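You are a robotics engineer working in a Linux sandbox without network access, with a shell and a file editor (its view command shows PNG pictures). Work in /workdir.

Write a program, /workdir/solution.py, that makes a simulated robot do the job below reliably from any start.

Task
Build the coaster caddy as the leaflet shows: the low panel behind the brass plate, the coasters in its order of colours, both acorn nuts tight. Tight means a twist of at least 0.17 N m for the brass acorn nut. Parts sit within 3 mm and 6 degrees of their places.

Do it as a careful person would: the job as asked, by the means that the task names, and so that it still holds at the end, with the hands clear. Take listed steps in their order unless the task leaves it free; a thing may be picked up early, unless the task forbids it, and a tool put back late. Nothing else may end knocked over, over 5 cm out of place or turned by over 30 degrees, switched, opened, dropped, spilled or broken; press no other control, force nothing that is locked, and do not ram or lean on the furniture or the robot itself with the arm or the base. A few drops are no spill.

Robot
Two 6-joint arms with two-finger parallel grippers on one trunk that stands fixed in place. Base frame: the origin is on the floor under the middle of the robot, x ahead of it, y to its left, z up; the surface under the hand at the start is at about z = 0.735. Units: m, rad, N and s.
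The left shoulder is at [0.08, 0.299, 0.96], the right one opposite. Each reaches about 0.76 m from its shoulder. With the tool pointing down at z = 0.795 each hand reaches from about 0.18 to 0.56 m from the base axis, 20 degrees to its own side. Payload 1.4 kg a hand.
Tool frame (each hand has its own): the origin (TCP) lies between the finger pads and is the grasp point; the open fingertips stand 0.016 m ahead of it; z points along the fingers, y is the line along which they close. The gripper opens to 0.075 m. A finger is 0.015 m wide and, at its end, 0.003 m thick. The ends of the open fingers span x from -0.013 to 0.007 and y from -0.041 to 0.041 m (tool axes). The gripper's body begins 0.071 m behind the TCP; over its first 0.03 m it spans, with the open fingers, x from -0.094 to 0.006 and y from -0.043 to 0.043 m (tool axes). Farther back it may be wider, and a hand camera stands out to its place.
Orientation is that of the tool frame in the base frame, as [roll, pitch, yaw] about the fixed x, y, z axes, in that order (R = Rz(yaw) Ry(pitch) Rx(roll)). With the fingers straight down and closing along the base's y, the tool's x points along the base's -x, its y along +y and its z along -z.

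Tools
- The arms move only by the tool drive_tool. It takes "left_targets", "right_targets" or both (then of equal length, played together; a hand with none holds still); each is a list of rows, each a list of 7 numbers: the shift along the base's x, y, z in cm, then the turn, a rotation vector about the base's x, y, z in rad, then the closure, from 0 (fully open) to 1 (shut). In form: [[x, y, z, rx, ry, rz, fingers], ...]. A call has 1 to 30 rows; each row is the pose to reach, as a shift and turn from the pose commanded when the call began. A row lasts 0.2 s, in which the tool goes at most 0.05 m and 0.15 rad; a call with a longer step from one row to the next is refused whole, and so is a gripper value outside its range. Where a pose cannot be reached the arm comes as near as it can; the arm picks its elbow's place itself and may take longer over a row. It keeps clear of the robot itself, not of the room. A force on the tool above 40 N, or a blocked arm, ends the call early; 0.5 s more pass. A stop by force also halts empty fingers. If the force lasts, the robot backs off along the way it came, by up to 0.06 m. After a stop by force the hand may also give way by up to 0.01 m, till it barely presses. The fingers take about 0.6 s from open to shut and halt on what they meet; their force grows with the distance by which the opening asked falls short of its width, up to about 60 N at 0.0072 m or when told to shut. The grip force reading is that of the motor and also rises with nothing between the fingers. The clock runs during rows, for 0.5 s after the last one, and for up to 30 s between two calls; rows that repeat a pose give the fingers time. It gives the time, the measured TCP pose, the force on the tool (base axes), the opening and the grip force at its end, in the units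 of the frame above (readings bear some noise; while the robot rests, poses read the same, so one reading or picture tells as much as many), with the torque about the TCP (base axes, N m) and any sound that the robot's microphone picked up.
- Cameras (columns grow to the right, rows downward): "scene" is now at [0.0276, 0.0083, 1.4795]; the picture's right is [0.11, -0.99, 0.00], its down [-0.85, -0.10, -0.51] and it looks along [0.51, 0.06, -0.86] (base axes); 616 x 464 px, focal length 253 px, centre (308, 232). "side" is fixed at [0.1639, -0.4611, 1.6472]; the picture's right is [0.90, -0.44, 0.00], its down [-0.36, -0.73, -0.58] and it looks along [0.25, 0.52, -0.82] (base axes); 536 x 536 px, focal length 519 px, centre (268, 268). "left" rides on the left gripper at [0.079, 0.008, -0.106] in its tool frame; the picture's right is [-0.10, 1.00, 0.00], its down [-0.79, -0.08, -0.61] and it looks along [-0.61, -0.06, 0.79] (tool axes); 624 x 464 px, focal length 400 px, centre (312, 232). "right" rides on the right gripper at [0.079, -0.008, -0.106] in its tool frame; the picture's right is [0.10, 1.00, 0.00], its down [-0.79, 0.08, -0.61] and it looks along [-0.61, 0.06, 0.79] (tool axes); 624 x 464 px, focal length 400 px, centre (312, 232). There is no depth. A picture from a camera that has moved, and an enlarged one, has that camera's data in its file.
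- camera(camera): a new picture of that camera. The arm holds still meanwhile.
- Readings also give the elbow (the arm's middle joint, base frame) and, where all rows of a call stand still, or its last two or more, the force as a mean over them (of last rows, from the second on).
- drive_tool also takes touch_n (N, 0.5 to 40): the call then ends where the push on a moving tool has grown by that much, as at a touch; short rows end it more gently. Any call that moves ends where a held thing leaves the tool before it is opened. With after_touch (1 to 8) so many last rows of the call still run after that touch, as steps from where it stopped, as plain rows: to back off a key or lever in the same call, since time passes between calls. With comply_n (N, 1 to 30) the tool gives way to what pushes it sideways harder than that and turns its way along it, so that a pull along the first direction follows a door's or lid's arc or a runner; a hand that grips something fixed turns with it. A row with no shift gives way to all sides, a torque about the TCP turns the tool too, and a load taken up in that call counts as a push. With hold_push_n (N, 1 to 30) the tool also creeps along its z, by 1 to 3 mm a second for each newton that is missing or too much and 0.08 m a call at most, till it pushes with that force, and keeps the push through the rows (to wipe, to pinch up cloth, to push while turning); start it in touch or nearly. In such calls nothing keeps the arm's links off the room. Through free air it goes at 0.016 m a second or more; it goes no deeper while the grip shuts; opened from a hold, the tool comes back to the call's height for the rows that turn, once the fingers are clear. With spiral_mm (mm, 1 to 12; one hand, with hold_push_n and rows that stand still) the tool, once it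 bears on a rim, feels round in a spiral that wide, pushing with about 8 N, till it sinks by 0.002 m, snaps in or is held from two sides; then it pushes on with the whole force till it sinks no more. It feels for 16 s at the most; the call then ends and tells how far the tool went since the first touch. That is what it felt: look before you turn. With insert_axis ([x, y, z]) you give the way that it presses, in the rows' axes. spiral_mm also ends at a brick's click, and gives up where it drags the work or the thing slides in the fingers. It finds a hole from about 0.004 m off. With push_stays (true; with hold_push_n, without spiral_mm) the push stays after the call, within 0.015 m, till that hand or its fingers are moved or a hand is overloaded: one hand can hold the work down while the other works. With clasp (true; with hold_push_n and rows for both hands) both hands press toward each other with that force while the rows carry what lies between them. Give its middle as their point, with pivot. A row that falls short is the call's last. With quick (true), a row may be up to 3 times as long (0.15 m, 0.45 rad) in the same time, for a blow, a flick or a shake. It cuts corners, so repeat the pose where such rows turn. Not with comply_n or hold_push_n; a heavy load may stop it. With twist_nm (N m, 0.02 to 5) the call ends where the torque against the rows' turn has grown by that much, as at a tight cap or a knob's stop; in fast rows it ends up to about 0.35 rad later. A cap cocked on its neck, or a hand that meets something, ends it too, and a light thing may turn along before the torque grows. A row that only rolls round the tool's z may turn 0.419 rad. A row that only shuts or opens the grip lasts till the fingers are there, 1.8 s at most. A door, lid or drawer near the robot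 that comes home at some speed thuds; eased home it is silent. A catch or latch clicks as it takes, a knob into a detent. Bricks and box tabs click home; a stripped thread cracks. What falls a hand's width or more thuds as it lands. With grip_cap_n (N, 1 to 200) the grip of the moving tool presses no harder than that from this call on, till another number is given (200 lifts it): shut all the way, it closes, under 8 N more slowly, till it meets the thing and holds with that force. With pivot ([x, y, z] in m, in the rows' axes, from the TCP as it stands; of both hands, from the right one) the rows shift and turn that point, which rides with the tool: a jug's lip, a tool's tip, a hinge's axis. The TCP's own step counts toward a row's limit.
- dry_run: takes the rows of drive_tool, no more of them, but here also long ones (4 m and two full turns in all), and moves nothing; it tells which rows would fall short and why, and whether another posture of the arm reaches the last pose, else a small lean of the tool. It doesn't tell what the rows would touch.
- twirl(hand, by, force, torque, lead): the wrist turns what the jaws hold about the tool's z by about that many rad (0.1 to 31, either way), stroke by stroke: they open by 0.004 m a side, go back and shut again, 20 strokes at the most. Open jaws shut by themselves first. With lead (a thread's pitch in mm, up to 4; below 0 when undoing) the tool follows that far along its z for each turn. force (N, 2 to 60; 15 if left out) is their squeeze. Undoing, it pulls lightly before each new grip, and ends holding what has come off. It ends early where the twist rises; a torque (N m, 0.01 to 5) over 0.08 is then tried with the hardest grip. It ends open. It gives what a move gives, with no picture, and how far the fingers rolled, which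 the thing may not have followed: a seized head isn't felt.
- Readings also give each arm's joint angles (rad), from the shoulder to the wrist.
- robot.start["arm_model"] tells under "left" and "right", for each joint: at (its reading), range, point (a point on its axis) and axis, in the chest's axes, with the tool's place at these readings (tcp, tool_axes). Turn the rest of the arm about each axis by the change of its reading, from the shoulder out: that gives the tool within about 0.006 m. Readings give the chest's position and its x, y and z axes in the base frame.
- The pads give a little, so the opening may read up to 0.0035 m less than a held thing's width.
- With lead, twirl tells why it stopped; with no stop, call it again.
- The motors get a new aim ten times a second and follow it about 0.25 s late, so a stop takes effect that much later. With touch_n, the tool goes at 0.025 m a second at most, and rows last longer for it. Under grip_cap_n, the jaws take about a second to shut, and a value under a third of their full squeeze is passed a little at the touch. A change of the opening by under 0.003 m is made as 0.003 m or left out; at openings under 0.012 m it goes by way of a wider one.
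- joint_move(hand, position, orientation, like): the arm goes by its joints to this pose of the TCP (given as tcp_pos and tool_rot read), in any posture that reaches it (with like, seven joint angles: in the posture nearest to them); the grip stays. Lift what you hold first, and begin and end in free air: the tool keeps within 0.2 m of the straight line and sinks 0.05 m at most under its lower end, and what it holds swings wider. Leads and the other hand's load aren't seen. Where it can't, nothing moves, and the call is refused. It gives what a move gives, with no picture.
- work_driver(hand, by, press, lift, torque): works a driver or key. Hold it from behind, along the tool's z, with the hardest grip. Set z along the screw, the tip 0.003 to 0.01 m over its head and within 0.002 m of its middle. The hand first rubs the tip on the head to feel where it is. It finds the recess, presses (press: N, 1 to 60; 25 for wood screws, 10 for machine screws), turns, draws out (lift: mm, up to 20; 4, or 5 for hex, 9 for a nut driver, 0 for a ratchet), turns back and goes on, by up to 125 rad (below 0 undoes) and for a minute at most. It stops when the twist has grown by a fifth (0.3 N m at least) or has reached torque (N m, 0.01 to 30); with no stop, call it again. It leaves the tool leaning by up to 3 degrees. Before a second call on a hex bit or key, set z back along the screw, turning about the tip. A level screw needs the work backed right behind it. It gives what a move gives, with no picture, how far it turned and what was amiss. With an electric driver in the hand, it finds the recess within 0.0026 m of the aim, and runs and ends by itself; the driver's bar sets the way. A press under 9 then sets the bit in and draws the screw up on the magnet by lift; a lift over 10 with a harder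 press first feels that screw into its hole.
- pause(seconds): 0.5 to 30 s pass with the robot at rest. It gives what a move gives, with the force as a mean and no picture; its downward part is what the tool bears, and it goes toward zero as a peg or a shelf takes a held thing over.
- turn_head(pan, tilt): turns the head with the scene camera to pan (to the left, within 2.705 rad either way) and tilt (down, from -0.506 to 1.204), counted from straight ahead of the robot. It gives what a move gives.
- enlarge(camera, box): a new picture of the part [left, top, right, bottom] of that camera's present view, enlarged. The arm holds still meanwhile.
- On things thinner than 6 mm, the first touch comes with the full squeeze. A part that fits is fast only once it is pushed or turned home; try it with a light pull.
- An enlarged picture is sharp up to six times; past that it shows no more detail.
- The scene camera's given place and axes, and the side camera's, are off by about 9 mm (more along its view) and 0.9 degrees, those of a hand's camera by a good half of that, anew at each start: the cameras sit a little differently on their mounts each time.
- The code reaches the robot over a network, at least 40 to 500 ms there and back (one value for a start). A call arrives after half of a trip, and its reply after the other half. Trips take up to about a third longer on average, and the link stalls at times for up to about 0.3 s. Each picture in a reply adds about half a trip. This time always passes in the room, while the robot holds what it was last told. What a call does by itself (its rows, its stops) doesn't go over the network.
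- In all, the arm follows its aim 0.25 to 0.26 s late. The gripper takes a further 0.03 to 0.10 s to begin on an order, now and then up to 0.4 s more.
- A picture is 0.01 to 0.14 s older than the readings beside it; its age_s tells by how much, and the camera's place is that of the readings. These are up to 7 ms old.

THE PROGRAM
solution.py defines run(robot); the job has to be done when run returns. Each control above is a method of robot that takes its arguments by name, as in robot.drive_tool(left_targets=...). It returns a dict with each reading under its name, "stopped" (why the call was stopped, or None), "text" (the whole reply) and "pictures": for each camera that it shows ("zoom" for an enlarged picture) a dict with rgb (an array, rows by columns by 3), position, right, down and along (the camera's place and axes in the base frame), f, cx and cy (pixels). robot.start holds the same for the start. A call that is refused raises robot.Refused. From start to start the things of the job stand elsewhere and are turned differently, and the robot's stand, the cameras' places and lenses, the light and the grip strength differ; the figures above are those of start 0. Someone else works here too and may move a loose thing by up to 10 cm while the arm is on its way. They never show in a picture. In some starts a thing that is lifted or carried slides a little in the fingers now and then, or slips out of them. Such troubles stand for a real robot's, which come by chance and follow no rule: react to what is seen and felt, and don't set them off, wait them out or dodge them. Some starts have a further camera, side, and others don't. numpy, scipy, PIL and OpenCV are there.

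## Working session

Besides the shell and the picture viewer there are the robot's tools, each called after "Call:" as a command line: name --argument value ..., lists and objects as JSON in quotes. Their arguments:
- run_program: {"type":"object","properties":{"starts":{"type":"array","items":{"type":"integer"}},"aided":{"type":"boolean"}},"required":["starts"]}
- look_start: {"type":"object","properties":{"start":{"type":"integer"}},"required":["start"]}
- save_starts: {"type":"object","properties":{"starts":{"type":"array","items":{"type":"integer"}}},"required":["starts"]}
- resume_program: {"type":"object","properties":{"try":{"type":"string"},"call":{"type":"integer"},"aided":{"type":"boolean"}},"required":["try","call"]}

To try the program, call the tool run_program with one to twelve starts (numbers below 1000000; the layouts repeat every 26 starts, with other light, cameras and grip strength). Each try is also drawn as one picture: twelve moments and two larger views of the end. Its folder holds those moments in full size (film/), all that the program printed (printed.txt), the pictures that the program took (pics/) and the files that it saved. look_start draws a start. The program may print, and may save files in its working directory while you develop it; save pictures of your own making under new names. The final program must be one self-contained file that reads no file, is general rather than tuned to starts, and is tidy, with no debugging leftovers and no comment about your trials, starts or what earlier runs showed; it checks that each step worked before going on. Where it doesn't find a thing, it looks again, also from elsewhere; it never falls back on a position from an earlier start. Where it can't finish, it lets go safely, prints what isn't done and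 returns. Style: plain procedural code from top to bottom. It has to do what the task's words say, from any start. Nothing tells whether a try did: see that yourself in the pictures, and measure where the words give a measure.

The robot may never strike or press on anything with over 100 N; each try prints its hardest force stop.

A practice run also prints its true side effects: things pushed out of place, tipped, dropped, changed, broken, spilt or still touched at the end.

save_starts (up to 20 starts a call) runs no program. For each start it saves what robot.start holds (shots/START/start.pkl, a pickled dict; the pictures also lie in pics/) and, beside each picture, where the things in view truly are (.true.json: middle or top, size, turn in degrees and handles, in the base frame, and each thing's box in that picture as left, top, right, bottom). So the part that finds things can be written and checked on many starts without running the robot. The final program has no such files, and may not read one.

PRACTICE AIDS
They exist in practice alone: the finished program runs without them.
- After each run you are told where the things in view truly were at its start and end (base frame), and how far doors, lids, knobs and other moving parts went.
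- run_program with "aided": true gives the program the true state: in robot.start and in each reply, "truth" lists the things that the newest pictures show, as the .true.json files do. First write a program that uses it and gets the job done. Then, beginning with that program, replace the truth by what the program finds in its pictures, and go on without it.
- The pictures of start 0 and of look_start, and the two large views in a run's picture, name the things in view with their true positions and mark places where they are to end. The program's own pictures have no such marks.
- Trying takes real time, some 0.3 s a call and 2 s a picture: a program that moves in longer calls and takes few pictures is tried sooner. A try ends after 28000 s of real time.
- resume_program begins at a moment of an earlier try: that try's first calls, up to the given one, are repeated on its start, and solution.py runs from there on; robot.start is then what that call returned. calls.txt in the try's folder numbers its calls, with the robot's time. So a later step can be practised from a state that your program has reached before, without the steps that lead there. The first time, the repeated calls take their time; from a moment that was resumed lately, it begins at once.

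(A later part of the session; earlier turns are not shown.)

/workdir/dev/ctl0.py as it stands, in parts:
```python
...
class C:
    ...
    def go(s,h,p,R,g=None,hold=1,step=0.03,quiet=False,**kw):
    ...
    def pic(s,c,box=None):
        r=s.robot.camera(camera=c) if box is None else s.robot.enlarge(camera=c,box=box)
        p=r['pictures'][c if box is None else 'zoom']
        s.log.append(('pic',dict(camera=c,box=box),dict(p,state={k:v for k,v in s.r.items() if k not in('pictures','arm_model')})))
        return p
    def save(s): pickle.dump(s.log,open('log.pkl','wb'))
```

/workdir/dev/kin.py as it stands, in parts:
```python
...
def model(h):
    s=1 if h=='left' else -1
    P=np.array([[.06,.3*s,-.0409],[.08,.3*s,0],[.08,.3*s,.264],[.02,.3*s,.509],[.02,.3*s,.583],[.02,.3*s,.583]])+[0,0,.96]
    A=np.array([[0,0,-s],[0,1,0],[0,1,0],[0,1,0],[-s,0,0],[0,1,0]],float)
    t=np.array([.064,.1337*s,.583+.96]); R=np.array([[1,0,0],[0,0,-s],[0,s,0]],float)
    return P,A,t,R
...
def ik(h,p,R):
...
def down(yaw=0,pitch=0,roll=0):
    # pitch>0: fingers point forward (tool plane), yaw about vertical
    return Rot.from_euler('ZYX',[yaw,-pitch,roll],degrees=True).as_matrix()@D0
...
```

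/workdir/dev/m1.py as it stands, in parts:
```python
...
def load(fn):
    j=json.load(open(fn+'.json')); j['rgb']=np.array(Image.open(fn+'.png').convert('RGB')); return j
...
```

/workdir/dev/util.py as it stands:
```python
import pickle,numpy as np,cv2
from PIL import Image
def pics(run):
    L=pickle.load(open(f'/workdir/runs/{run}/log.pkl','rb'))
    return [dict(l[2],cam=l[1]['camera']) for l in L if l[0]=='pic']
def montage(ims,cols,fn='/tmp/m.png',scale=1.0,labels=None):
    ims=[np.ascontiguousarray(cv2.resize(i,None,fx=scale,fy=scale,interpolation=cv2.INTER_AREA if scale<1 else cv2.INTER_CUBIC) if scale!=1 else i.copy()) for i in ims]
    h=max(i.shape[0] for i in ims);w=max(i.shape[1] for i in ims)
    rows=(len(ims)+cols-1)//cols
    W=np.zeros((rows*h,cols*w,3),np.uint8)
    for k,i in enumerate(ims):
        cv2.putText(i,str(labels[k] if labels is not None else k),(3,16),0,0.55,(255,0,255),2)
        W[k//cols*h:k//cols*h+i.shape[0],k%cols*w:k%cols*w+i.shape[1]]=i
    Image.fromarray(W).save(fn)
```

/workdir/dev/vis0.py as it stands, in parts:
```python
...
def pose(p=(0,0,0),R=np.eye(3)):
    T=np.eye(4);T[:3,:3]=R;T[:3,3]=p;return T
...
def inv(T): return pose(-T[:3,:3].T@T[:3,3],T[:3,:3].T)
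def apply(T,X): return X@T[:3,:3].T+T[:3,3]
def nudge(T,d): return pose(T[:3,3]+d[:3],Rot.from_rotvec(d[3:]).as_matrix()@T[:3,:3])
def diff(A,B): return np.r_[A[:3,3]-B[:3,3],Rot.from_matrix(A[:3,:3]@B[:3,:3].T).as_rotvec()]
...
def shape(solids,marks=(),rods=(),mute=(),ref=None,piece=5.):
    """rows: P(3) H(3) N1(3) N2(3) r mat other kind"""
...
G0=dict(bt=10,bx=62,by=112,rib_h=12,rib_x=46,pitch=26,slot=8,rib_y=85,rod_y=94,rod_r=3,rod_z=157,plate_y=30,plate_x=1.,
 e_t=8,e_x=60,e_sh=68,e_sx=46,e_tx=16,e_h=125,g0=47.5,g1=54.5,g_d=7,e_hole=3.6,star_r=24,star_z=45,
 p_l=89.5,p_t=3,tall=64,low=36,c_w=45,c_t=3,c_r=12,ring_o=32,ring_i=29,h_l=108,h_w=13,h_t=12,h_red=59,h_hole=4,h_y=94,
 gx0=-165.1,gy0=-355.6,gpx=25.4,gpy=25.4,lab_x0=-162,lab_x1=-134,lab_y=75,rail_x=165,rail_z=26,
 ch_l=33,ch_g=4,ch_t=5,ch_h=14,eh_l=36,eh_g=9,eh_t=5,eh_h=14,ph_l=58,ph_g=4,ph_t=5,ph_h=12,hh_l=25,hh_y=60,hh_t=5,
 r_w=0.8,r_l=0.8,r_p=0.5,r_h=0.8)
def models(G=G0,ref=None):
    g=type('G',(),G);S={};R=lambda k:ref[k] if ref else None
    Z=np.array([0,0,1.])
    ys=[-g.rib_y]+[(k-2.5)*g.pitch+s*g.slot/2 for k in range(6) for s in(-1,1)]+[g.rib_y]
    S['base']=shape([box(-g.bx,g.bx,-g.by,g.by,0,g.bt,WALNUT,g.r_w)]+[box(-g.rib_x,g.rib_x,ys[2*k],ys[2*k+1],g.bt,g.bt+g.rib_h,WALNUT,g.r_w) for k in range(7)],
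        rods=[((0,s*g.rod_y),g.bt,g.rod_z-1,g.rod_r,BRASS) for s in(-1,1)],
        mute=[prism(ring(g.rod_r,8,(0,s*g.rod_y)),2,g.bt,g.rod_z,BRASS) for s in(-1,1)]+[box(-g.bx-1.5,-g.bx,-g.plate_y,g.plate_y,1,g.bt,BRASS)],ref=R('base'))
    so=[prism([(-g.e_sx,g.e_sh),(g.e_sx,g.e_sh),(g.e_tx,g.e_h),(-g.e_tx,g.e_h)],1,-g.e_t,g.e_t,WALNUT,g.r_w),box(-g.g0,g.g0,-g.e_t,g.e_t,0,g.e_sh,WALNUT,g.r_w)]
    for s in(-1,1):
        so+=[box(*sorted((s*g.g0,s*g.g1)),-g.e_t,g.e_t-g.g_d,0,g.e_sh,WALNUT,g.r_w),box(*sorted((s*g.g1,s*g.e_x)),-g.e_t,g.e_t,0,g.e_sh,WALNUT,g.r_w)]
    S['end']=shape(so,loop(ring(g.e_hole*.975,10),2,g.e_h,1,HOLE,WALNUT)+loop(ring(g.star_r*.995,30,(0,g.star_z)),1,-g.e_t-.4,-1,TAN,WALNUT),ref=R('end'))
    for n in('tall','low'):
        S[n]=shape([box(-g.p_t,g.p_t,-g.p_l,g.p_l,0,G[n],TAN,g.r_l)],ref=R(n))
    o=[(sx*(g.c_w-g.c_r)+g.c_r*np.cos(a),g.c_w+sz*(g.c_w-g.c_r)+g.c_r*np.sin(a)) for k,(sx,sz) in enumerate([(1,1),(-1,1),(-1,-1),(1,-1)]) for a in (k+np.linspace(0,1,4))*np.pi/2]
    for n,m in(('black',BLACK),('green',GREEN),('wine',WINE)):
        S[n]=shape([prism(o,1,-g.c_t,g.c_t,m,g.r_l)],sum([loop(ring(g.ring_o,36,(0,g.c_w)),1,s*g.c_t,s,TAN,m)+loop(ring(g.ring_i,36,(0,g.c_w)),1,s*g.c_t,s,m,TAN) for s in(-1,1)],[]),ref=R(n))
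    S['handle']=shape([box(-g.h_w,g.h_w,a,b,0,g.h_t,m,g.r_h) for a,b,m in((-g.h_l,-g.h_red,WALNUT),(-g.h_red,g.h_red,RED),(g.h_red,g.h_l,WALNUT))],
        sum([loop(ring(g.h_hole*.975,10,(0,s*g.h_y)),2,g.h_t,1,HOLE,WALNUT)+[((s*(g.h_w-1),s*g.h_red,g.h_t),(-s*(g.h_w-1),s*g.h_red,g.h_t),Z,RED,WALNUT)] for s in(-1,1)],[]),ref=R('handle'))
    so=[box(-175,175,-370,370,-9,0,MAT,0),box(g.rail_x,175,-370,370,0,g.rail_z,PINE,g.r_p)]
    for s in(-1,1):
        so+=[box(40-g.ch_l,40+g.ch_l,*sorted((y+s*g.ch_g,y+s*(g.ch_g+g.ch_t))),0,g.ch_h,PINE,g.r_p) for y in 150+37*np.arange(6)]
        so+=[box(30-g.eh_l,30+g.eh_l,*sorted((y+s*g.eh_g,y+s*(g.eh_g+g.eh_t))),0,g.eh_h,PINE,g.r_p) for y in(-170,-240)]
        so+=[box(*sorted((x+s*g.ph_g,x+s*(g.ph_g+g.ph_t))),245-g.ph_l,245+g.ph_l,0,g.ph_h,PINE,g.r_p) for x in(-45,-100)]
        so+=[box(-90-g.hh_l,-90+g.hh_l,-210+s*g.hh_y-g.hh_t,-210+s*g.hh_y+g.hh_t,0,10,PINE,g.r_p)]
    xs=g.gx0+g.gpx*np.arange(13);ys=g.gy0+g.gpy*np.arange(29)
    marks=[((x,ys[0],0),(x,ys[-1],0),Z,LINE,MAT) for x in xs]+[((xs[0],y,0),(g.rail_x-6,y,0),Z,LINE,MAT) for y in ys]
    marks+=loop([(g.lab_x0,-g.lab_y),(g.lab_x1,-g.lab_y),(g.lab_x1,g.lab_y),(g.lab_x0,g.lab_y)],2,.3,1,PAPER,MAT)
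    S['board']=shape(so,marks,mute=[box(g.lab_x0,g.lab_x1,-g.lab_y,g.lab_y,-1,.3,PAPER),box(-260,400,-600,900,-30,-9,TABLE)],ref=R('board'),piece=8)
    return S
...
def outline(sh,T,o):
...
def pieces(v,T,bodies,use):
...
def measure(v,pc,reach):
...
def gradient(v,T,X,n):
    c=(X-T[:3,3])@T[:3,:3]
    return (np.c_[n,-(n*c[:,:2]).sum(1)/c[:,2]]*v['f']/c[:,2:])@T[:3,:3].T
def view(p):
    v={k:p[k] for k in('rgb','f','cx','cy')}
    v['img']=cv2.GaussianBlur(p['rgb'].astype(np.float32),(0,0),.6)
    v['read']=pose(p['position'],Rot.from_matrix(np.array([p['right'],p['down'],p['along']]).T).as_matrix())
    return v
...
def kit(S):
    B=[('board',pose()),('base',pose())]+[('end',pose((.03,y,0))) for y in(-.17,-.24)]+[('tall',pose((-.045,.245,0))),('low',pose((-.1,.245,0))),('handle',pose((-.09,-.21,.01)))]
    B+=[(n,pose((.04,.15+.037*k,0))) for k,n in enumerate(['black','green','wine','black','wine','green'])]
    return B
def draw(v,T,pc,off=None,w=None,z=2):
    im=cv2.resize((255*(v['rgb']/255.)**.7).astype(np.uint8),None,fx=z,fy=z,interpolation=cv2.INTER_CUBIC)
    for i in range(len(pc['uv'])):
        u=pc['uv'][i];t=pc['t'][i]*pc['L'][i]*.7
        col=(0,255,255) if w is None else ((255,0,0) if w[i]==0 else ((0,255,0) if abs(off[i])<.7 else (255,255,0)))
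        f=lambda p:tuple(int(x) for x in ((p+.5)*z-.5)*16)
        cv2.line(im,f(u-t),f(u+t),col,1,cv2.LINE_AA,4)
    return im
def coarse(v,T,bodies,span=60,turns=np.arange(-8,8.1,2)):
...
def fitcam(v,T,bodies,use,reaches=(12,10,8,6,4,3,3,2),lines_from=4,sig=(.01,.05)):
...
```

```bash
cd /workdir; sed -i 's/gx0=-165.1,gy0=-355.6,gpx=25.4,gpy=25.4/gx0=-167.6,gy0=-355.3,gpx=25.55,gpy=25.44/; s/rail_x=165,/rail_x=169,/; s/(g.rail_x-6,y,0)/(g.rail_x-9,y,0)/' dev/vis0.py; cat > dev/m4.py <<'E'
import sys;sys.path.insert(0,'/workdir/dev')
from util import *
from vis0 import *
import json,os
np.set_printoptions(precision=2,suppress=True,linewidth=200)
P=pics('005_start1');W=inv(pose((.45,.057,.744)))
C,masks=pickle.load(open('/tmp/cams5.pkl','rb'))
V=[view(p) for p in P]
for v,p in zip(V,P):
    if p['cam'] in masks:v['mask']=masks[p['cam']]
G=dict(G0)
if os.path.exists('/workdir/dev/G.json'): G.update(json.load(open('/workdir/dev/G.json'))); C=pickle.load(open('/tmp/cams5b.pkl','rb'))
else:
  S=models(G);B=[(S[n],T) for n,T in kit(S)]
  for k,j in((1,2),(3,2),(8,2),(9,10)):
    T=W@V[k]['read']@inv(W@V[j]['read'])@C[j]
    C[k]=fitcam(V[k],T,B,range(len(B)))[0]
fixed=['e_h','p_l','tall','low','c_w','h_l','by','bx','e_x','plate_x','plate_y','rod_z','h_w','h_t','e_t','p_t','c_t']
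names=[k for k in G if k not in fixed]
for it,reach in enumerate(eval(sys.argv[1])):
    S=models(G);K=kit(S);B=[(S[n],T) for n,T in K]
    SP=[models({**G,k:G[k]+.01},S) for k in names]
    ch=[{n for n in S if np.abs(sp[n]['E'][:,:13]-S[n]['E'][:,:13]).max()>0} for sp in SP]
    ng=len(names);n=ng+6*len(V)+4;H=np.zeros((n,n));b=np.zeros(n);stat=[]
    for k,v in enumerate(V):
        T=C[k];pc=pieces(v,T,B,range(len(B)))
        if 'mask' in v:
            ok=v['mask'][pc['uv'][:,1].astype(int),pc['uv'][:,0].astype(int)];pc={a:x[ok] for a,x in pc.items()}
        off,w=measure(v,pc,reach);g=gradient(v,T,pc['X'],pc['n'])
        J=np.zeros((len(off),n));J[:,ng+6*k:ng+6*k+6]=-np.c_[g,np.cross(pc['X']-T[:3,3],g)]
        for bi,(nm,TB) in enumerate(K):
            i=np.flatnonzero(pc['body']==bi)
            if not len(i):continue
            for j in range(ng):
                if nm in ch[j]:
                    dx=(outline(SP[j][nm],TB,T[:3,3])[0][pc['idx'][i]]-pc['X'][i])/.01
                    J[i,j]=(g[i]*dx).sum(1)*(np.abs(dx).max(1)<.05)
        if k:
            u=pc['uv']-[v['cx'],v['cy']];o=n-4+2*(P[k]['cam']=='left')
            J[:,o]=(u*pc['n']).sum(1);J[:,o+1]=J[:,o]*(u*u).sum(1)/v['f']**2
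        c=max(.4,reach/3);ww=w/(1+(off/c)**2)/c**2
        H+=J.T@(J*ww[:,None]);b+=J.T@(ww*off)
        ok=w>0;stat.append((np.median(abs(off[ok&(pc['kind']==3)])),np.median(abs(off[ok&(pc['kind']!=3)]))))
    H+=np.diag(np.r_[np.full(ng,.3),np.full(6*len(V),100.),np.full(4,1)])
    lens=np.linalg.solve(H,b)[-4:]
    d=np.linalg.solve(H[:-4,:-4],b[:-4])
    for j,k in enumerate(names):G[k]+=d[j]
    for k in G:
        if k.startswith('r_'):G[k]=float(np.clip(G[k],0.05,2))
    for k in range(len(V)):C[k]=nudge(C[k],d[ng+6*k:ng+6*k+6])
    print(it,np.mean(stat,0),'lens',lens*100)
print({k:round(float(G[k]),2) for k in names})
json.dump(G,open('/workdir/dev/G.json','w'));pickle.dump(C,open('/tmp/cams5b.pkl','wb'))
S=models(G);B=[(S[n],T) for n,T in kit(S)];ims=[]
for k in(3,6,13,21):
    T,pc,e,w=fitcam(V[k],C[k],B,range(len(B)),(2,),0);ims.append(draw(V[k],T,pc,e,w)[:640])
montage(ims,2,scale=.75)
E
time python3 dev/m4.py "(6,6,5,5,4,4,3,3,3,2,2,2,2,2)"
```

```text
0 [0.73 0.75] lens [ 0.14 -0.02  0.04 -0.13]
1 [0.19 0.29] lens [ 0.02 -0.07 -0.01 -0.12]
2 [0.14 0.27] lens [ 0.   -0.09 -0.01 -0.13]
3 [0.14 0.26] lens [ 0.   -0.09 -0.01 -0.14]
4 [0.14 0.26] lens [-0.01 -0.1  -0.02 -0.14]
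5 [0.14 0.25] lens [-0.01 -0.1  -0.02 -0.14]
6 [0.14 0.25] lens [-0.02 -0.1  -0.02 -0.13]
7 [0.13 0.24] lens [-0.02 -0.1  -0.02 -0.13]
8 [0.13 0.24] lens [-0.02 -0.1  -0.02 -0.13]
9 [0.13 0.23] lens [-0.01 -0.09 -0.03 -0.11]
10 [0.12 0.23] lens [-0.01 -0.09 -0.03 -0.11]
11 [0.12 0.23] lens [-0.01 -0.09 -0.03 -0.11]
12 [0.12 0.23] lens [-0.01 -0.09 -0.03 -0.11]
13 [0.12 0.23] lens [-0.01 -0.09 -0.03 -0.11]
{'bt': 9.84, 'rib_h': 14.1, 'rib_x': 46.0, 'pitch': 25.99, 'slot': 6.57, 'rib_y': 85.0, 'rod_y': 93.41, 'rod_r': 2.88, 'e_sh': 66.17, 'e_sx': 43.36, 'e_tx': 16.18, 'g0': 47.43, 'g1': 53.81, 'g_d': 4.46, 'e_hole': 3.57, 'star_r': 26.41, 'star_z': 48.05, 'c_r': 12.97, 'ring_o': 34.37, 'ring_i': 30.76, 'h_red': 58.71, 'h_hole': 4.05, 'h_y': 93.4, 'gx0': -167.49, 'gy0': -353.85, 'gpx': 25.39, 'gpy': 25.41, 'lab_x0': -162.0, 'lab_x1': -134.0, 'lab_y': 75.0, 'rail_x': 168.68, 'rail_z': 23.74, 'ch_l': 34.63, 'ch_g': 4.1, 'ch_t': 5.32, 'ch_h': 15.54, 'eh_l': 34.76, 'eh_g': 9.02, 'eh_t': 5.59, 'eh_h': 13.53, 'ph_l': 59.59, 'ph_g': 4.34, 'ph_t': 5.21, 'ph_h': 11.26, 'hh_l': 24.77, 'hh_y': 59.99, 'hh_t': 4.75, 'r_w': 1.72, 'r_l': 1.04, 'r_p': 0.05, 'r_h': 0.48}
real	2m38.728s
user	3m12.893s
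sys	0m6.232s
```

View /tmp/m.png

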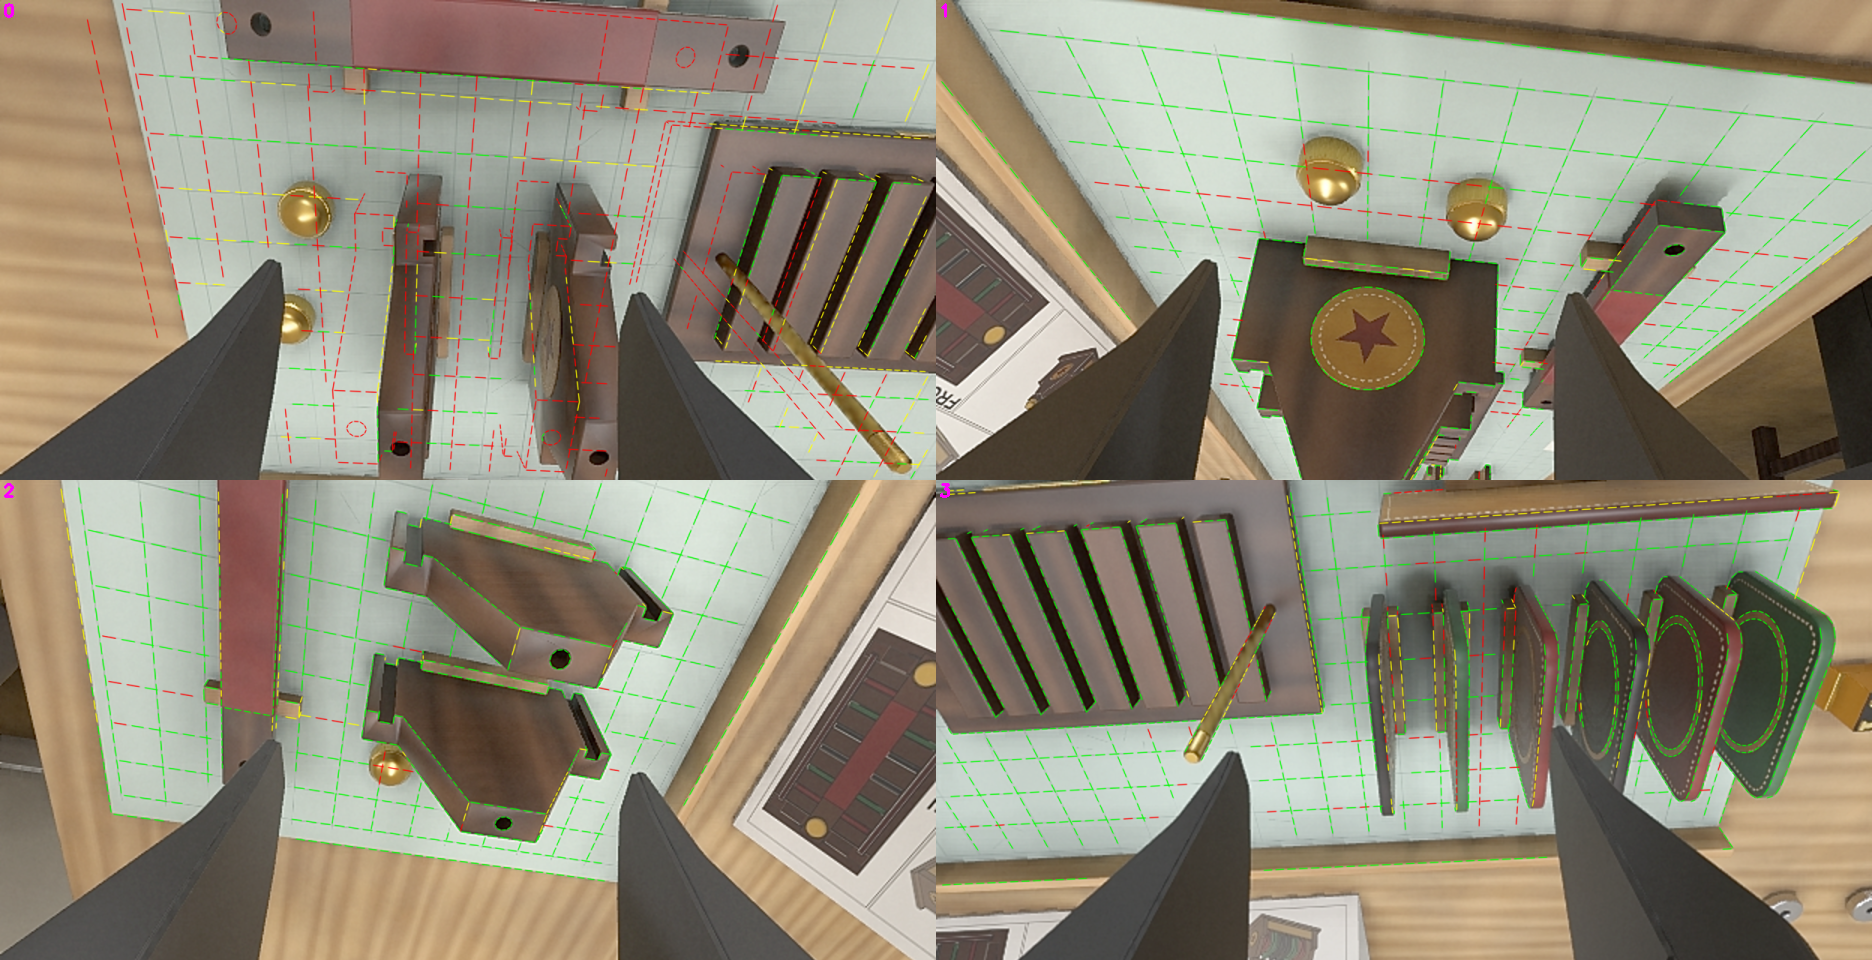

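```bash
cd /workdir; cat > dev/m5.py <<'E'
import sys;sys.path.insert(0,'/workdir/dev')
from util import *
from vis0 import *
import kin,json
np.set_printoptions(precision=2,suppress=True,linewidth=200)
P=pics('005_start1');W=inv(pose((.45,.057,.744)))
_,masks=pickle.load(open('/tmp/cams5.pkl','rb'));C=pickle.load(open('/tmp/cams5b.pkl','rb'))
G=json.load(open('dev/G.json'));S=models(G);B=[(S[n],T) for n,T in kit(S)]
for k,p in enumerate(P):
    if not k: continue
    v=view(p);h=p['cam'];v['mask']=masks[h]
    T,pc,e,w=fitcam(v,C[k],B,range(len(B)),(2,),0);q=((w>0)&(abs(e)<.7)).mean()
    if q<.5:
        best=[]
        T0=coarse(v,C[k],B,80,[-2,0,2])
        for dy in(0,-.01,.01):
            T1=coarse(v,nudge(T0,np.r_[0,dy,0,0,0,0]),B,32,[-2,0,2])
            T,pc,e,w=fitcam(v,T1,B,range(len(B)));best.append((((w>0)&(abs(e)<.7)).mean(),T))
        q,T=max(best,key=lambda a:a[0])
    C[k]=T
    st=p['state'];Tt=pose(st[h+'_tcp_pos'],Rot.from_euler('xyz',st[h+'_tool_rot']).as_matrix())
    M=inv(Tt)@v['read'];D=inv(Tt)@inv(W)@T@inv(M);d=diff(D,np.eye(4))
    print(k,h,round(q,2),'tool-frame err',d[:3]*1000,np.degrees(d[3:]),'q',np.array(st[h+'_joint angles'])[[0,1,3,4,5,6]])
pickle.dump(C,open('/tmp/cams5b.pkl','wb'))
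E
python3 dev/m5.py
```

```text
1 right 0.83 tool-frame err [-8.63  8.54 11.07] [-0.26 -3.85  2.  ] q [0.44 0.29 1.61 1.24 1.57 0.44]
2 right 0.82 tool-frame err [-5.26 13.55  9.68] [-1.19 -3.57  1.93] q [0.7  0.45 1.38 1.25 1.62 0.69]
3 right 0.77 tool-frame err [-9.69  7.2  13.84] [ 0.23 -4.1   1.82] q [0.3  0.7  1.13 1.47 1.52 0.31]
4 right 0.77 tool-frame err [-10.28   6.05  10.81] [ 2.93 -2.46  1.76] q [ 0.21  0.52  1.38  1.26  1.58 -0.58]
5 right 0.85 tool-frame err [-9.31  3.55  8.72] [3.79 0.46 1.73] q [ 0.11  0.57  1.4   1.17  1.57 -1.46]
6 right 0.83 tool-frame err [-3.52  4.59  9.4 ] [2.83 1.72 0.25] q [-0.18  0.66  1.43  1.15  1.06 -1.78]
7 right 0.85 tool-frame err [-6.38  2.89  8.96] [ 3.55 -0.74  1.4 ] q [-0.04  0.55  1.3   1.2   1.41 -1.09]
8 right 0.75 tool-frame err [-8.73  8.07  8.49] [-0.08 -3.72  1.97] q [0.33 0.11 2.01 0.85 1.62 0.33]
9 right 0.73 tool-frame err [-10.18  11.12   3.43] [-0.8  -3.53  2.81] q [0.59 0.12 2.42 0.15 1.85 0.52]
10 right 0.72 tool-frame err [-10.03  13.57   2.88] [-1.06 -3.22  3.26] q [0.93 0.13 2.25 0.29 1.98 0.66]
11 right 0.77 tool-frame err [-10.53  15.48   2.81] [-0.67 -3.36  2.72] q [0.92 0.41 2.13 0.07 1.89 0.49]
12 right 0.83 tool-frame err [-6.21 13.28  8.06] [-1.17 -3.56  2.23] q [0.72 0.37 1.44 1.19 1.69 0.7 ]
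13 right 0.88 tool-frame err [-3.71  5.31  8.97] [-3.48 -0.72  1.84] q [0.34 0.55 1.2  1.39 1.57 1.74]
14 left 0.76 tool-frame err [-1.89  1.53 -6.12] [ 0.21 -1.16 -2.38] q [0.   0.16 1.77 1.21 1.57 0.  ]
15 left 0.79 tool-frame err [-1.31  1.52 -5.33] [ 0.01 -1.07 -2.42] q [0.44 0.29 1.59 1.18 1.61 0.44]
16 left 0.84 tool-frame err [-1.22  0.79 -4.65] [-0.31 -0.94 -2.38] q [0.69 0.52 1.24 1.3  1.6  0.34]
17 left 0.69 tool-frame err [-3.51  2.06 -5.32] [ 0.11 -1.4  -2.39] q [-0.    0.72  1.14  1.46  1.57 -0.  ]
18 left 0.79 tool-frame err [-1.51  1.1  -5.52] [-0.24 -0.82 -2.39] q [-0.2   0.64  1.18  1.32  1.58 -0.99]
19 left 0.83 tool-frame err [-1.77  0.29 -6.91] [-0.6  -0.26 -2.17] q [-0.32  0.67  1.15  1.37  1.41 -1.9 ]
20 left 0.86 tool-frame err [-2.51 -1.11 -6.5 ] [-0.71 -0.42 -2.44] q [ 0.35  0.58  1.15  1.41  1.56 -1.22]
21 left 0.79 tool-frame err [-1.82  1.27 -5.41] [ 0.04 -1.07 -2.27] q [0.19 0.61 1.11 1.43 1.57 0.18]
22 left 0.81 tool-frame err [-3.07  1.79 -6.17] [ 0.75 -0.68 -2.27] q [0.1  0.45 1.35 1.34 1.57 1.32]
23 left 0.78 tool-frame err [-2.    1.6  -6.44] [ 0.1  -1.05 -2.32] q [-0.01 -0.11  2.03  1.04  1.57  0.01]
24 left 0.73 tool-frame err [-2.74  2.28 -6.84] [ 0.05 -1.04 -2.46] q [ 0.   -0.23  2.56  0.46  1.57  0.  ]
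25 left 0.74 tool-frame err [-1.56  2.17 -6.16] [-0.03 -0.96 -2.25] q [0.75 0.1  2.27 0.39 1.8  0.53]
26 left 0.73 tool-frame err [-2.11  3.19 -6.65] [-0.25 -0.77 -2.28] q [ 0.81  0.28  2.33 -0.03  1.83  0.39]
```

```bash
cd /workdir; cat > dev/m6.py <<'E'
import sys;sys.path.insert(0,'/workdir/dev')
from util import *
from vis0 import *
import kin,json
from scipy.optimize import least_squares
np.set_printoptions(precision=2,suppress=True,linewidth=200)
P=pics('005_start1');W=pose((.45,.057,.744));C=pickle.load(open('/tmp/cams5b.pkl','rb'))
def frames(h,q):
    P,A,t,R=kin.model(h);T=np.eye(4);ps=[];as_=[]
    for i in range(6):
        ps.append(apply(T,P[i]));as_.append(T[:3,:3]@A[i]);M=Rot.from_rotvec(q[i]*A[i]).as_matrix();T=T@pose(P[i]-M@P[i],M)
    return np.array(ps),np.array(as_),T@pose(t,R)
def torque(h,q):
    p,a,T=frames(h,q)
    cm=[(p[1]+p[2])/2,(p[2]+p[3])/2,(p[3]+p[4])/2,p[4],apply(T,np.array([-.03,0,-.1]))];m=[1.2,1.,.4,.3,.7]
    return np.array([sum(a[i]@np.cross(cm[j]-p[i],[0,0,-9.8*m[j]]) for j in range(max(i-1,0),5)) for i in range(6)])
for h in('right','left'):
    D=[]
    for k,p in enumerate(P):
        if p['cam']!=h:continue
        st=p['state'];Tt=pose(st[h+'_tcp_pos'],Rot.from_euler('xyz',st[h+'_tool_rot']).as_matrix())
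        rd=view(p)['read'];D.append((inv(Tt)@rd,rd,W@C[k]))
    M=pose(np.mean([d[0][:3,3] for d in D],0),Rot.from_matrix([d[0][:3,:3] for d in D]).mean().as_matrix())
    print(h,'mount',M[:3,3]*1000,np.round(M[:3,:3].T,4).tolist())
    Q=[kin.ik(h,(d[1]@inv(M))[:3,3],(d[1]@inv(M))[:3,:3]) for d in D];TQ=[torque(h,q) for q in Q]
    for mode in(0,1,2,3):
        def res(x):
            r=[]
            for q,tq,d in zip(Q,TQ,D):
                dq=x[:6]+(x[12:18]*tq if mode>=1 else 0)+(x[24:30]*np.tanh(tq/.03) if mode>=3 else 0)
                T=frames(h,q+dq)[2]@nudge(M,x[6:12])
                if mode>=2: T=nudge(pose([.06,.3*(1 if h=='left' else -1),.9]),x[18:24])@pose([-.06,-.3*(1 if h=='left' else -1),-.9])@T
                e=diff(T,d[2]);e[:3]+=np.cross(e[3:],d[2][:3,2]*.2)
                r.append(e/np.repeat([.0003,.001],3))
            return np.r_[np.ravel(r),x/np.repeat([.05,.05,.006,.01,.02,.02,.005,.005,.02,.02],3)]
        s=least_squares(res,np.zeros(30),x_scale=.01);r=s.fun[:-30].reshape(-1,6)*np.repeat([.3,.0573],3)
        print(' mode',mode,'rms',r.std(0),'off',np.degrees(s.x[:6]),'mount',s.x[6:9]*1000,np.degrees(s.x[9:12]),'\n     k',np.degrees(s.x[12:18]),'base',s.x[18:21]*1000,np.degrees(s.x[21:24]),'play',np.degrees(s.x[24:]))
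    print(np.c_[r,TQ])
E
python3 dev/m6.py
```

```text
right mount [  79.78   -7.88 -106.58] [[0.0974, 0.9953, -0.0003], [-0.7869, 0.0768, -0.6123], [-0.6094, 0.0598, 0.7906]]
 mode 0 rms [1.77 2.61 2.26 0.14 0.15 0.12] off [ 0.87 -2.23  2.79 -3.88  1.28  2.64] mount [-4.    6.3  10.48] [ 0.2  -0.22 -0.01] 
     k [0. 0. 0. 0. 0. 0.] base [0. 0. 0.] [0. 0. 0.] play [0. 0. 0. 0. 0. 0.]
 mode 1 rms [1.65 2.26 0.97 0.22 0.22 0.1 ] off [ 0.78 -4.07  1.6  -3.72  1.13  2.55] mount [-3.7   6.59 11.9 ] [ 0.39 -0.13 -0.02] 
     k [ 0.    0.2   0.26  0.67  2.88 -0.02] base [0. 0. 0.] [0. 0. 0.] play [0. 0. 0. 0. 0. 0.]
 mode 2 rms [0.57 0.63 0.13 0.03 0.06 0.1 ] off [ 0.39 -0.18 -0.71 -3.41  1.21  2.18] mount [-7.41  3.57 10.85] [ 0.14 -0.08  0.03] 
     k [-0.    0.03  0.17  0.54  1.43  0.05] base [-13.4   -0.07   0.4 ] [ 0.09 -0.25  0.  ] play [0. 0. 0. 0. 0. 0.]
 mode 3 rms [0.57 0.6  0.14 0.04 0.06 0.1 ] off [ 0.36 -0.19 -0.66 -3.42  1.2   2.15] mount [-7.38  3.52 10.76] [ 0.13 -0.07  0.03] 
     k [0.   0.03 0.18 0.58 0.2  0.03] base [-13.53   0.13   0.38] [ 0.08 -0.23  0.  ] play [-0.   -0.03 -0.11 -0.01  0.11  1.07]
[[-0.45  0.8   0.03  0.03 -0.05  0.14  0.    6.82  4.59 -0.09  0.04  0.  ]
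 [ 1.04 -0.86 -0.09 -0.05 -0.04 -0.08  0.    8.06  4.71  0.01  0.04 -0.  ]
 [-0.6   0.54  0.13  0.02  0.12  0.12  0.    9.37  4.4  -0.3   0.05  0.  ]
 [ 0.42 -0.63  0.19  0.06 -0.04 -0.1   0.    8.42  4.59 -0.09 -0.05 -0.  ]
 [ 0.17 -0.67 -0.13 -0.02  0.06 -0.12  0.    8.82  4.63 -0.01 -0.1   0.  ]
 [ 0.23  0.49  0.1   0.01 -0.01  0.1   0.    9.16  4.4  -0.11  0.14 -0.  ]
 [ 0.06  0.74  0.14  0.01 -0.02  0.09  0.    8.8   4.76  0.07 -0.01  0.  ]
 [ 0.11 -0.5   0.07 -0.08 -0.1  -0.07  0.    5.45  4.59  0.12  0.01 -0.  ]
 [-0.05  0.07  0.    0.01  0.03 -0.03  0.    4.94  3.99  0.49 -0.07  0.  ]
 [-1.44  0.89 -0.11 -0.05  0.05  0.07  0.    5.48  4.5   0.53 -0.11  0.  ]
 [ 0.42 -0.2   0.11  0.03  0.01 -0.19  0.    7.2   4.1   0.59 -0.09  0.  ]
 [-0.12 -0.18 -0.3   0.03  0.07  0.01  0.    7.64  4.81  0.11  0.01 -0.  ]
 [ 0.28 -0.5  -0.14  0.01 -0.05  0.    0.    8.76  4.71  0.02  0.1  -0.  ]]
left mount [  79.17    7.45 -105.56] [[-0.0978, 0.9952, -0.0006], [-0.7871, -0.0777, -0.6119], [-0.609, -0.0594, 0.7909]]
 mode 0 rms [0.85 0.46 0.97 0.22 0.14 0.07] off [-0.11 -0.51  0.74 -0.68  0.05  2.09] mount [-1.46  2.08 -5.29] [-0.01 -0.56 -0.13] 
     k [0. 0. 0. 0. 0. 0.] base [0. 0. 0.] [0. 0. 0.] play [0. 0. 0. 0. 0. 0.]
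 mode 1 rms [0.59 0.48 0.66 0.18 0.13 0.07] off [-0.08 -1.31 -0.08 -0.32  0.07  2.13] mount [-1.49  2.13 -3.26] [ 0.   -0.52 -0.13] 
     k [ 0.    0.08  0.13  1.09 -0.44 -0.04] base [0. 0. 0.] [0. 0. 0.] play [0. 0. 0. 0. 0. 0.]
 mode 2 rms [0.31 0.37 0.34 0.06 0.07 0.08] off [ 0.08 -0.09 -0.62 -0.54 -0.01  2.32] mount [-2.16  2.18 -3.53] [ 0.1  -0.31 -0.14] 
     k [-0.    0.05  0.2   0.82  0.68 -0.06] base [-0.95  1.73  0.44] [ 0.04 -0.82 -0.  ] play [0. 0. 0. 0. 0. 0.]
 mode 3 rms [0.26 0.38 0.35 0.06 0.06 0.07] off [ 0.08 -0.06 -0.72 -0.57 -0.02  2.33] mount [-2.13  2.19 -3.62] [ 0.09 -0.3  -0.14] 
     k [ 0.    0.05  0.25  0.95  0.96 -0.04] base [-0.88  1.78  0.4 ] [ 0.04 -0.84 -0.  ] play [-0.   -0.01 -0.12 -0.04 -0.01 -1.37]
[[ 0.2   0.39 -0.22  0.13 -0.07  0.01  0.    5.82  4.57 -0.1   0.   -0.  ]
 [ 0.28 -0.09  0.35 -0.04 -0.03 -0.05  0.    6.94  4.7   0.02  0.02  0.  ]
 [-0.1  -0.18  0.15 -0.05  0.   -0.04  0.    8.58  4.72  0.03  0.02  0.  ]
 [-0.42 -0.34  0.19  0.04  0.09 -0.01  0.    9.46  4.37 -0.32 -0.   -0.  ]
 [ 0.16 -0.03  0.48  0.06 -0.12 -0.01  0.    9.29  4.64 -0.05 -0.08  0.  ]
 [ 0.   -0.16 -0.48 -0.09  0.03  0.07  0.    9.48  4.66 -0.04 -0.02  0.  ]
 [ 0.46  0.45 -0.61  0.11  0.11 -0.04  0.    8.95  4.64 -0.04 -0.09 -0.  ]
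 [ 0.28  0.25  0.41 -0.01 -0.01  0.12  0.    9.03  4.57 -0.11  0.02 -0.  ]
 [-0.07  0.41 -0.04 -0.04  0.02  0.11  0.    8.07  4.67 -0.03  0.09  0.  ]
 [-0.29  0.32 -0.37 -0.02 -0.08  0.05  0.    3.93  4.8   0.13 -0.    0.  ]
 [-0.19 -0.41 -0.33 -0.02 -0.02 -0.1   0.    2.67  4.44  0.36 -0.   -0.  ]
 [ 0.06  0.25  0.23  0.07  0.05  0.03  0.    5.17  4.38  0.41 -0.05 -0.  ]
 [-0.36 -0.87  0.22  0.05  0.04 -0.15  0.    6.03  3.91  0.63 -0.07 -0.  ]]
```

```bash
cd /workdir; cat > solution.py <<'E'
import sys; sys.path.insert(0,'/workdir/dev')
from ctl0 import *
def run(robot):
    c=C(robot)
    st=robot.start['pictures']
    def zoom(cam,X,half):
        p=st[cam] if cam in('scene','side') else c.pic(cam)
        d=np.array(X)-p['position'];z=d@p['along'];u=d@p['right']/z*p['f']+p['cx'];v=d@p['down']/z*p['f']+p['cy'];r=half/z*p['f']
        h,w=p['rgb'].shape[:2]
        c.pic(cam,[int(max(0,u-r*w/h)),int(max(0,v-r)),int(min(w,u+r*w/h)),int(min(h,v+r))])
    q=dict(quiet=True)
    c.go('right',[0.34,-0.02,0.93],down(),**q)
    c.go('right',[0.34,0.03,0.80],down(),**q)
    for g in(0,.3,.6,.9,1):
        c.go('right',[0.34,0.03,0.80],down(),g=g,hold=4,**q);c.pic('right');print(g,c.r['right_finger_gap'],c.r['right_finger_force'])
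    c.go('right',[0.34,0.03,0.80],down(),g=.6,hold=4,**q)
    c.go('left',[0.33,0.3,0.95],down(-90),**q)
    c.go('left',[0.33,0.2,0.87],down(-90,25),**q);c.pic('left')
    zoom('scene',[0.34,0.03,0.85],0.11);zoom('side',[0.34,0.03,0.85],0.11)
    c.go('right',[0.32,0.03,0.80],down(90),hold=4,**q);c.pic('left');c.pic('right')
    zoom('scene',[0.32,0.03,0.85],0.11);zoom('side',[0.32,0.03,0.85],0.11)
    c.go('right',[0.32,0.03,0.80],down(90),g=0,hold=4,**q);c.pic('left')
    c.go('right',[0.32,0.0,0.82],down(0,50),g=.6,hold=4,**q);c.pic('left');c.pic('right')
    zoom('scene',[0.29,0.0,0.85],0.11)
    c.go('right',[0.32,0.0,0.82],down(0,50),g=0,hold=4,**q)
    zoom('scene',[0.29,0.0,0.85],0.11)
    c.save()
E
```

```text
(no output)
```

Call:
run_program --starts '[1]'

```text
start 1: the program ran to its end; ended at 32 s after 31 calls; force stops 0; side effects: none; picture: runs/006_start1/film.png
truly, at the start (base frame, m): walnut caddy end middle [0.48, -0.113, 0.806], turned 90.0 degrees; walnut caddy end middle [0.48, -0.183, 0.806], turned 90.0 degrees; tall leather panel middle [0.405, 0.302, 0.776], turned -90.0 degrees; low leather panel middle [0.35, 0.302, 0.762], turned -90.0 degrees; small burgundy coaster middle [0.49, 0.281, 0.789], turned -90.0 degrees; small green coaster middle [0.49, 0.392, 0.789], turned -90.0 degrees; small black coaster middle [0.49, 0.207, 0.789], turned -90.0 degrees; small black coaster middle [0.49, 0.318, 0.789], turned -90.0 degrees; small green coaster middle [0.49, 0.244, 0.789], turned -90.0 degrees; small burgundy coaster middle [0.49, 0.355, 0.789], turned -90.0 degrees; caddy handle middle [0.36, -0.153, 0.76], turned -90.0 degrees; brass acorn nut middle [0.439, -0.239, 0.754], turned 111.0 degrees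; brass acorn nut middle [0.5, -0.253, 0.754], turned -90.0 degrees; brass letter h type middle [0.52, 0.478, 0.754], turned 0.0 degrees; brass letter y type middle [0.52, 0.538, 0.754], turned 87.0 degrees; brass star type middle [0.52, 0.597, 0.754], turned -86.0 degrees
truly, at the end (base frame, m): walnut caddy end middle [0.48, -0.113, 0.806], turned 90.0 degrees; walnut caddy end middle [0.48, -0.183, 0.806], turned 90.0 degrees; tall leather panel middle [0.405, 0.302, 0.776], turned -90.0 degrees; low leather panel middle [0.35, 0.302, 0.762], turned -90.0 degrees; small burgundy coaster middle [0.49, 0.281, 0.789], turned -90.0 degrees; small green coaster middle [0.49, 0.392, 0.789], turned -90.0 degrees; small black coaster middle [0.49, 0.207, 0.789], turned -90.0 degrees; small black coaster middle [0.49, 0.318, 0.789], turned -90.0 degrees; small green coaster middle [0.49, 0.244, 0.789], turned -90.0 degrees; small burgundy coaster middle [0.49, 0.355, 0.789], turned -90.0 degrees; caddy handle middle [0.36, -0.153, 0.76], turned -90.0 degrees; brass acorn nut middle [0.439, -0.239, 0.754], turned 111.0 degrees; brass acorn nut middle [0.5, -0.253, 0.754], turned -90.0 degrees; caddy base middle [0.45, 0.057, 0.822], turned -90.0 degrees; caddy project board middle [0.45, 0.057, 0.752], turned -90.0 degrees; brass letter h type middle [0.52, 0.478, 0.754], turned 0.0 degrees
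0 0.075 0.0
0.3 0.053 0.0
0.6 0.03 0.0
0.9 0.0081 0.0
1 0.0 44.9
   NOTE ['right hand out of reach, approached as far as the arm can: row 7 (row 7: the arm would meet the other arm; short by 0.001 m and 0.087 rad)'] None
   NOTE ['right hand out of reach, approached as far as the arm can: row 1 (row 1: the arm would meet the other arm; short by 0.002 m and 0.105 rad)'] None
   NOTE ["right hand out of reach, approached as far as the arm can: row 9 (row 9: the arm would meet the robot's body; short by 0.003 m and 0.105 rad)"] None
   NOTE ["right hand out of reach, approached as far as the arm can: row 1 (row 1: the arm would meet the robot's body; short by 0.004 m and 0.105 rad)"] None
```

```bash
cd /workdir; python3 -c "
import sys;sys.path.insert(0,'dev')
from util import *
P=pics('006_start1');print([p['cam'] for p in P])
g=lambda a:(255*(a/255.)**0.55).astype(np.uint8)
ks=[0,2,4,5,6,7,8,10,11,13,15,16]
montage([g(P[k]['rgb'][:464]) for k in ks],4,scale=0.75,labels=ks)
"
```

```text
['right', 'right', 'right', 'right', 'right', 'left', 'scene', 'side', 'left', 'right', 'scene', 'side', 'left', 'left', 'right', 'scene', 'scene']
```

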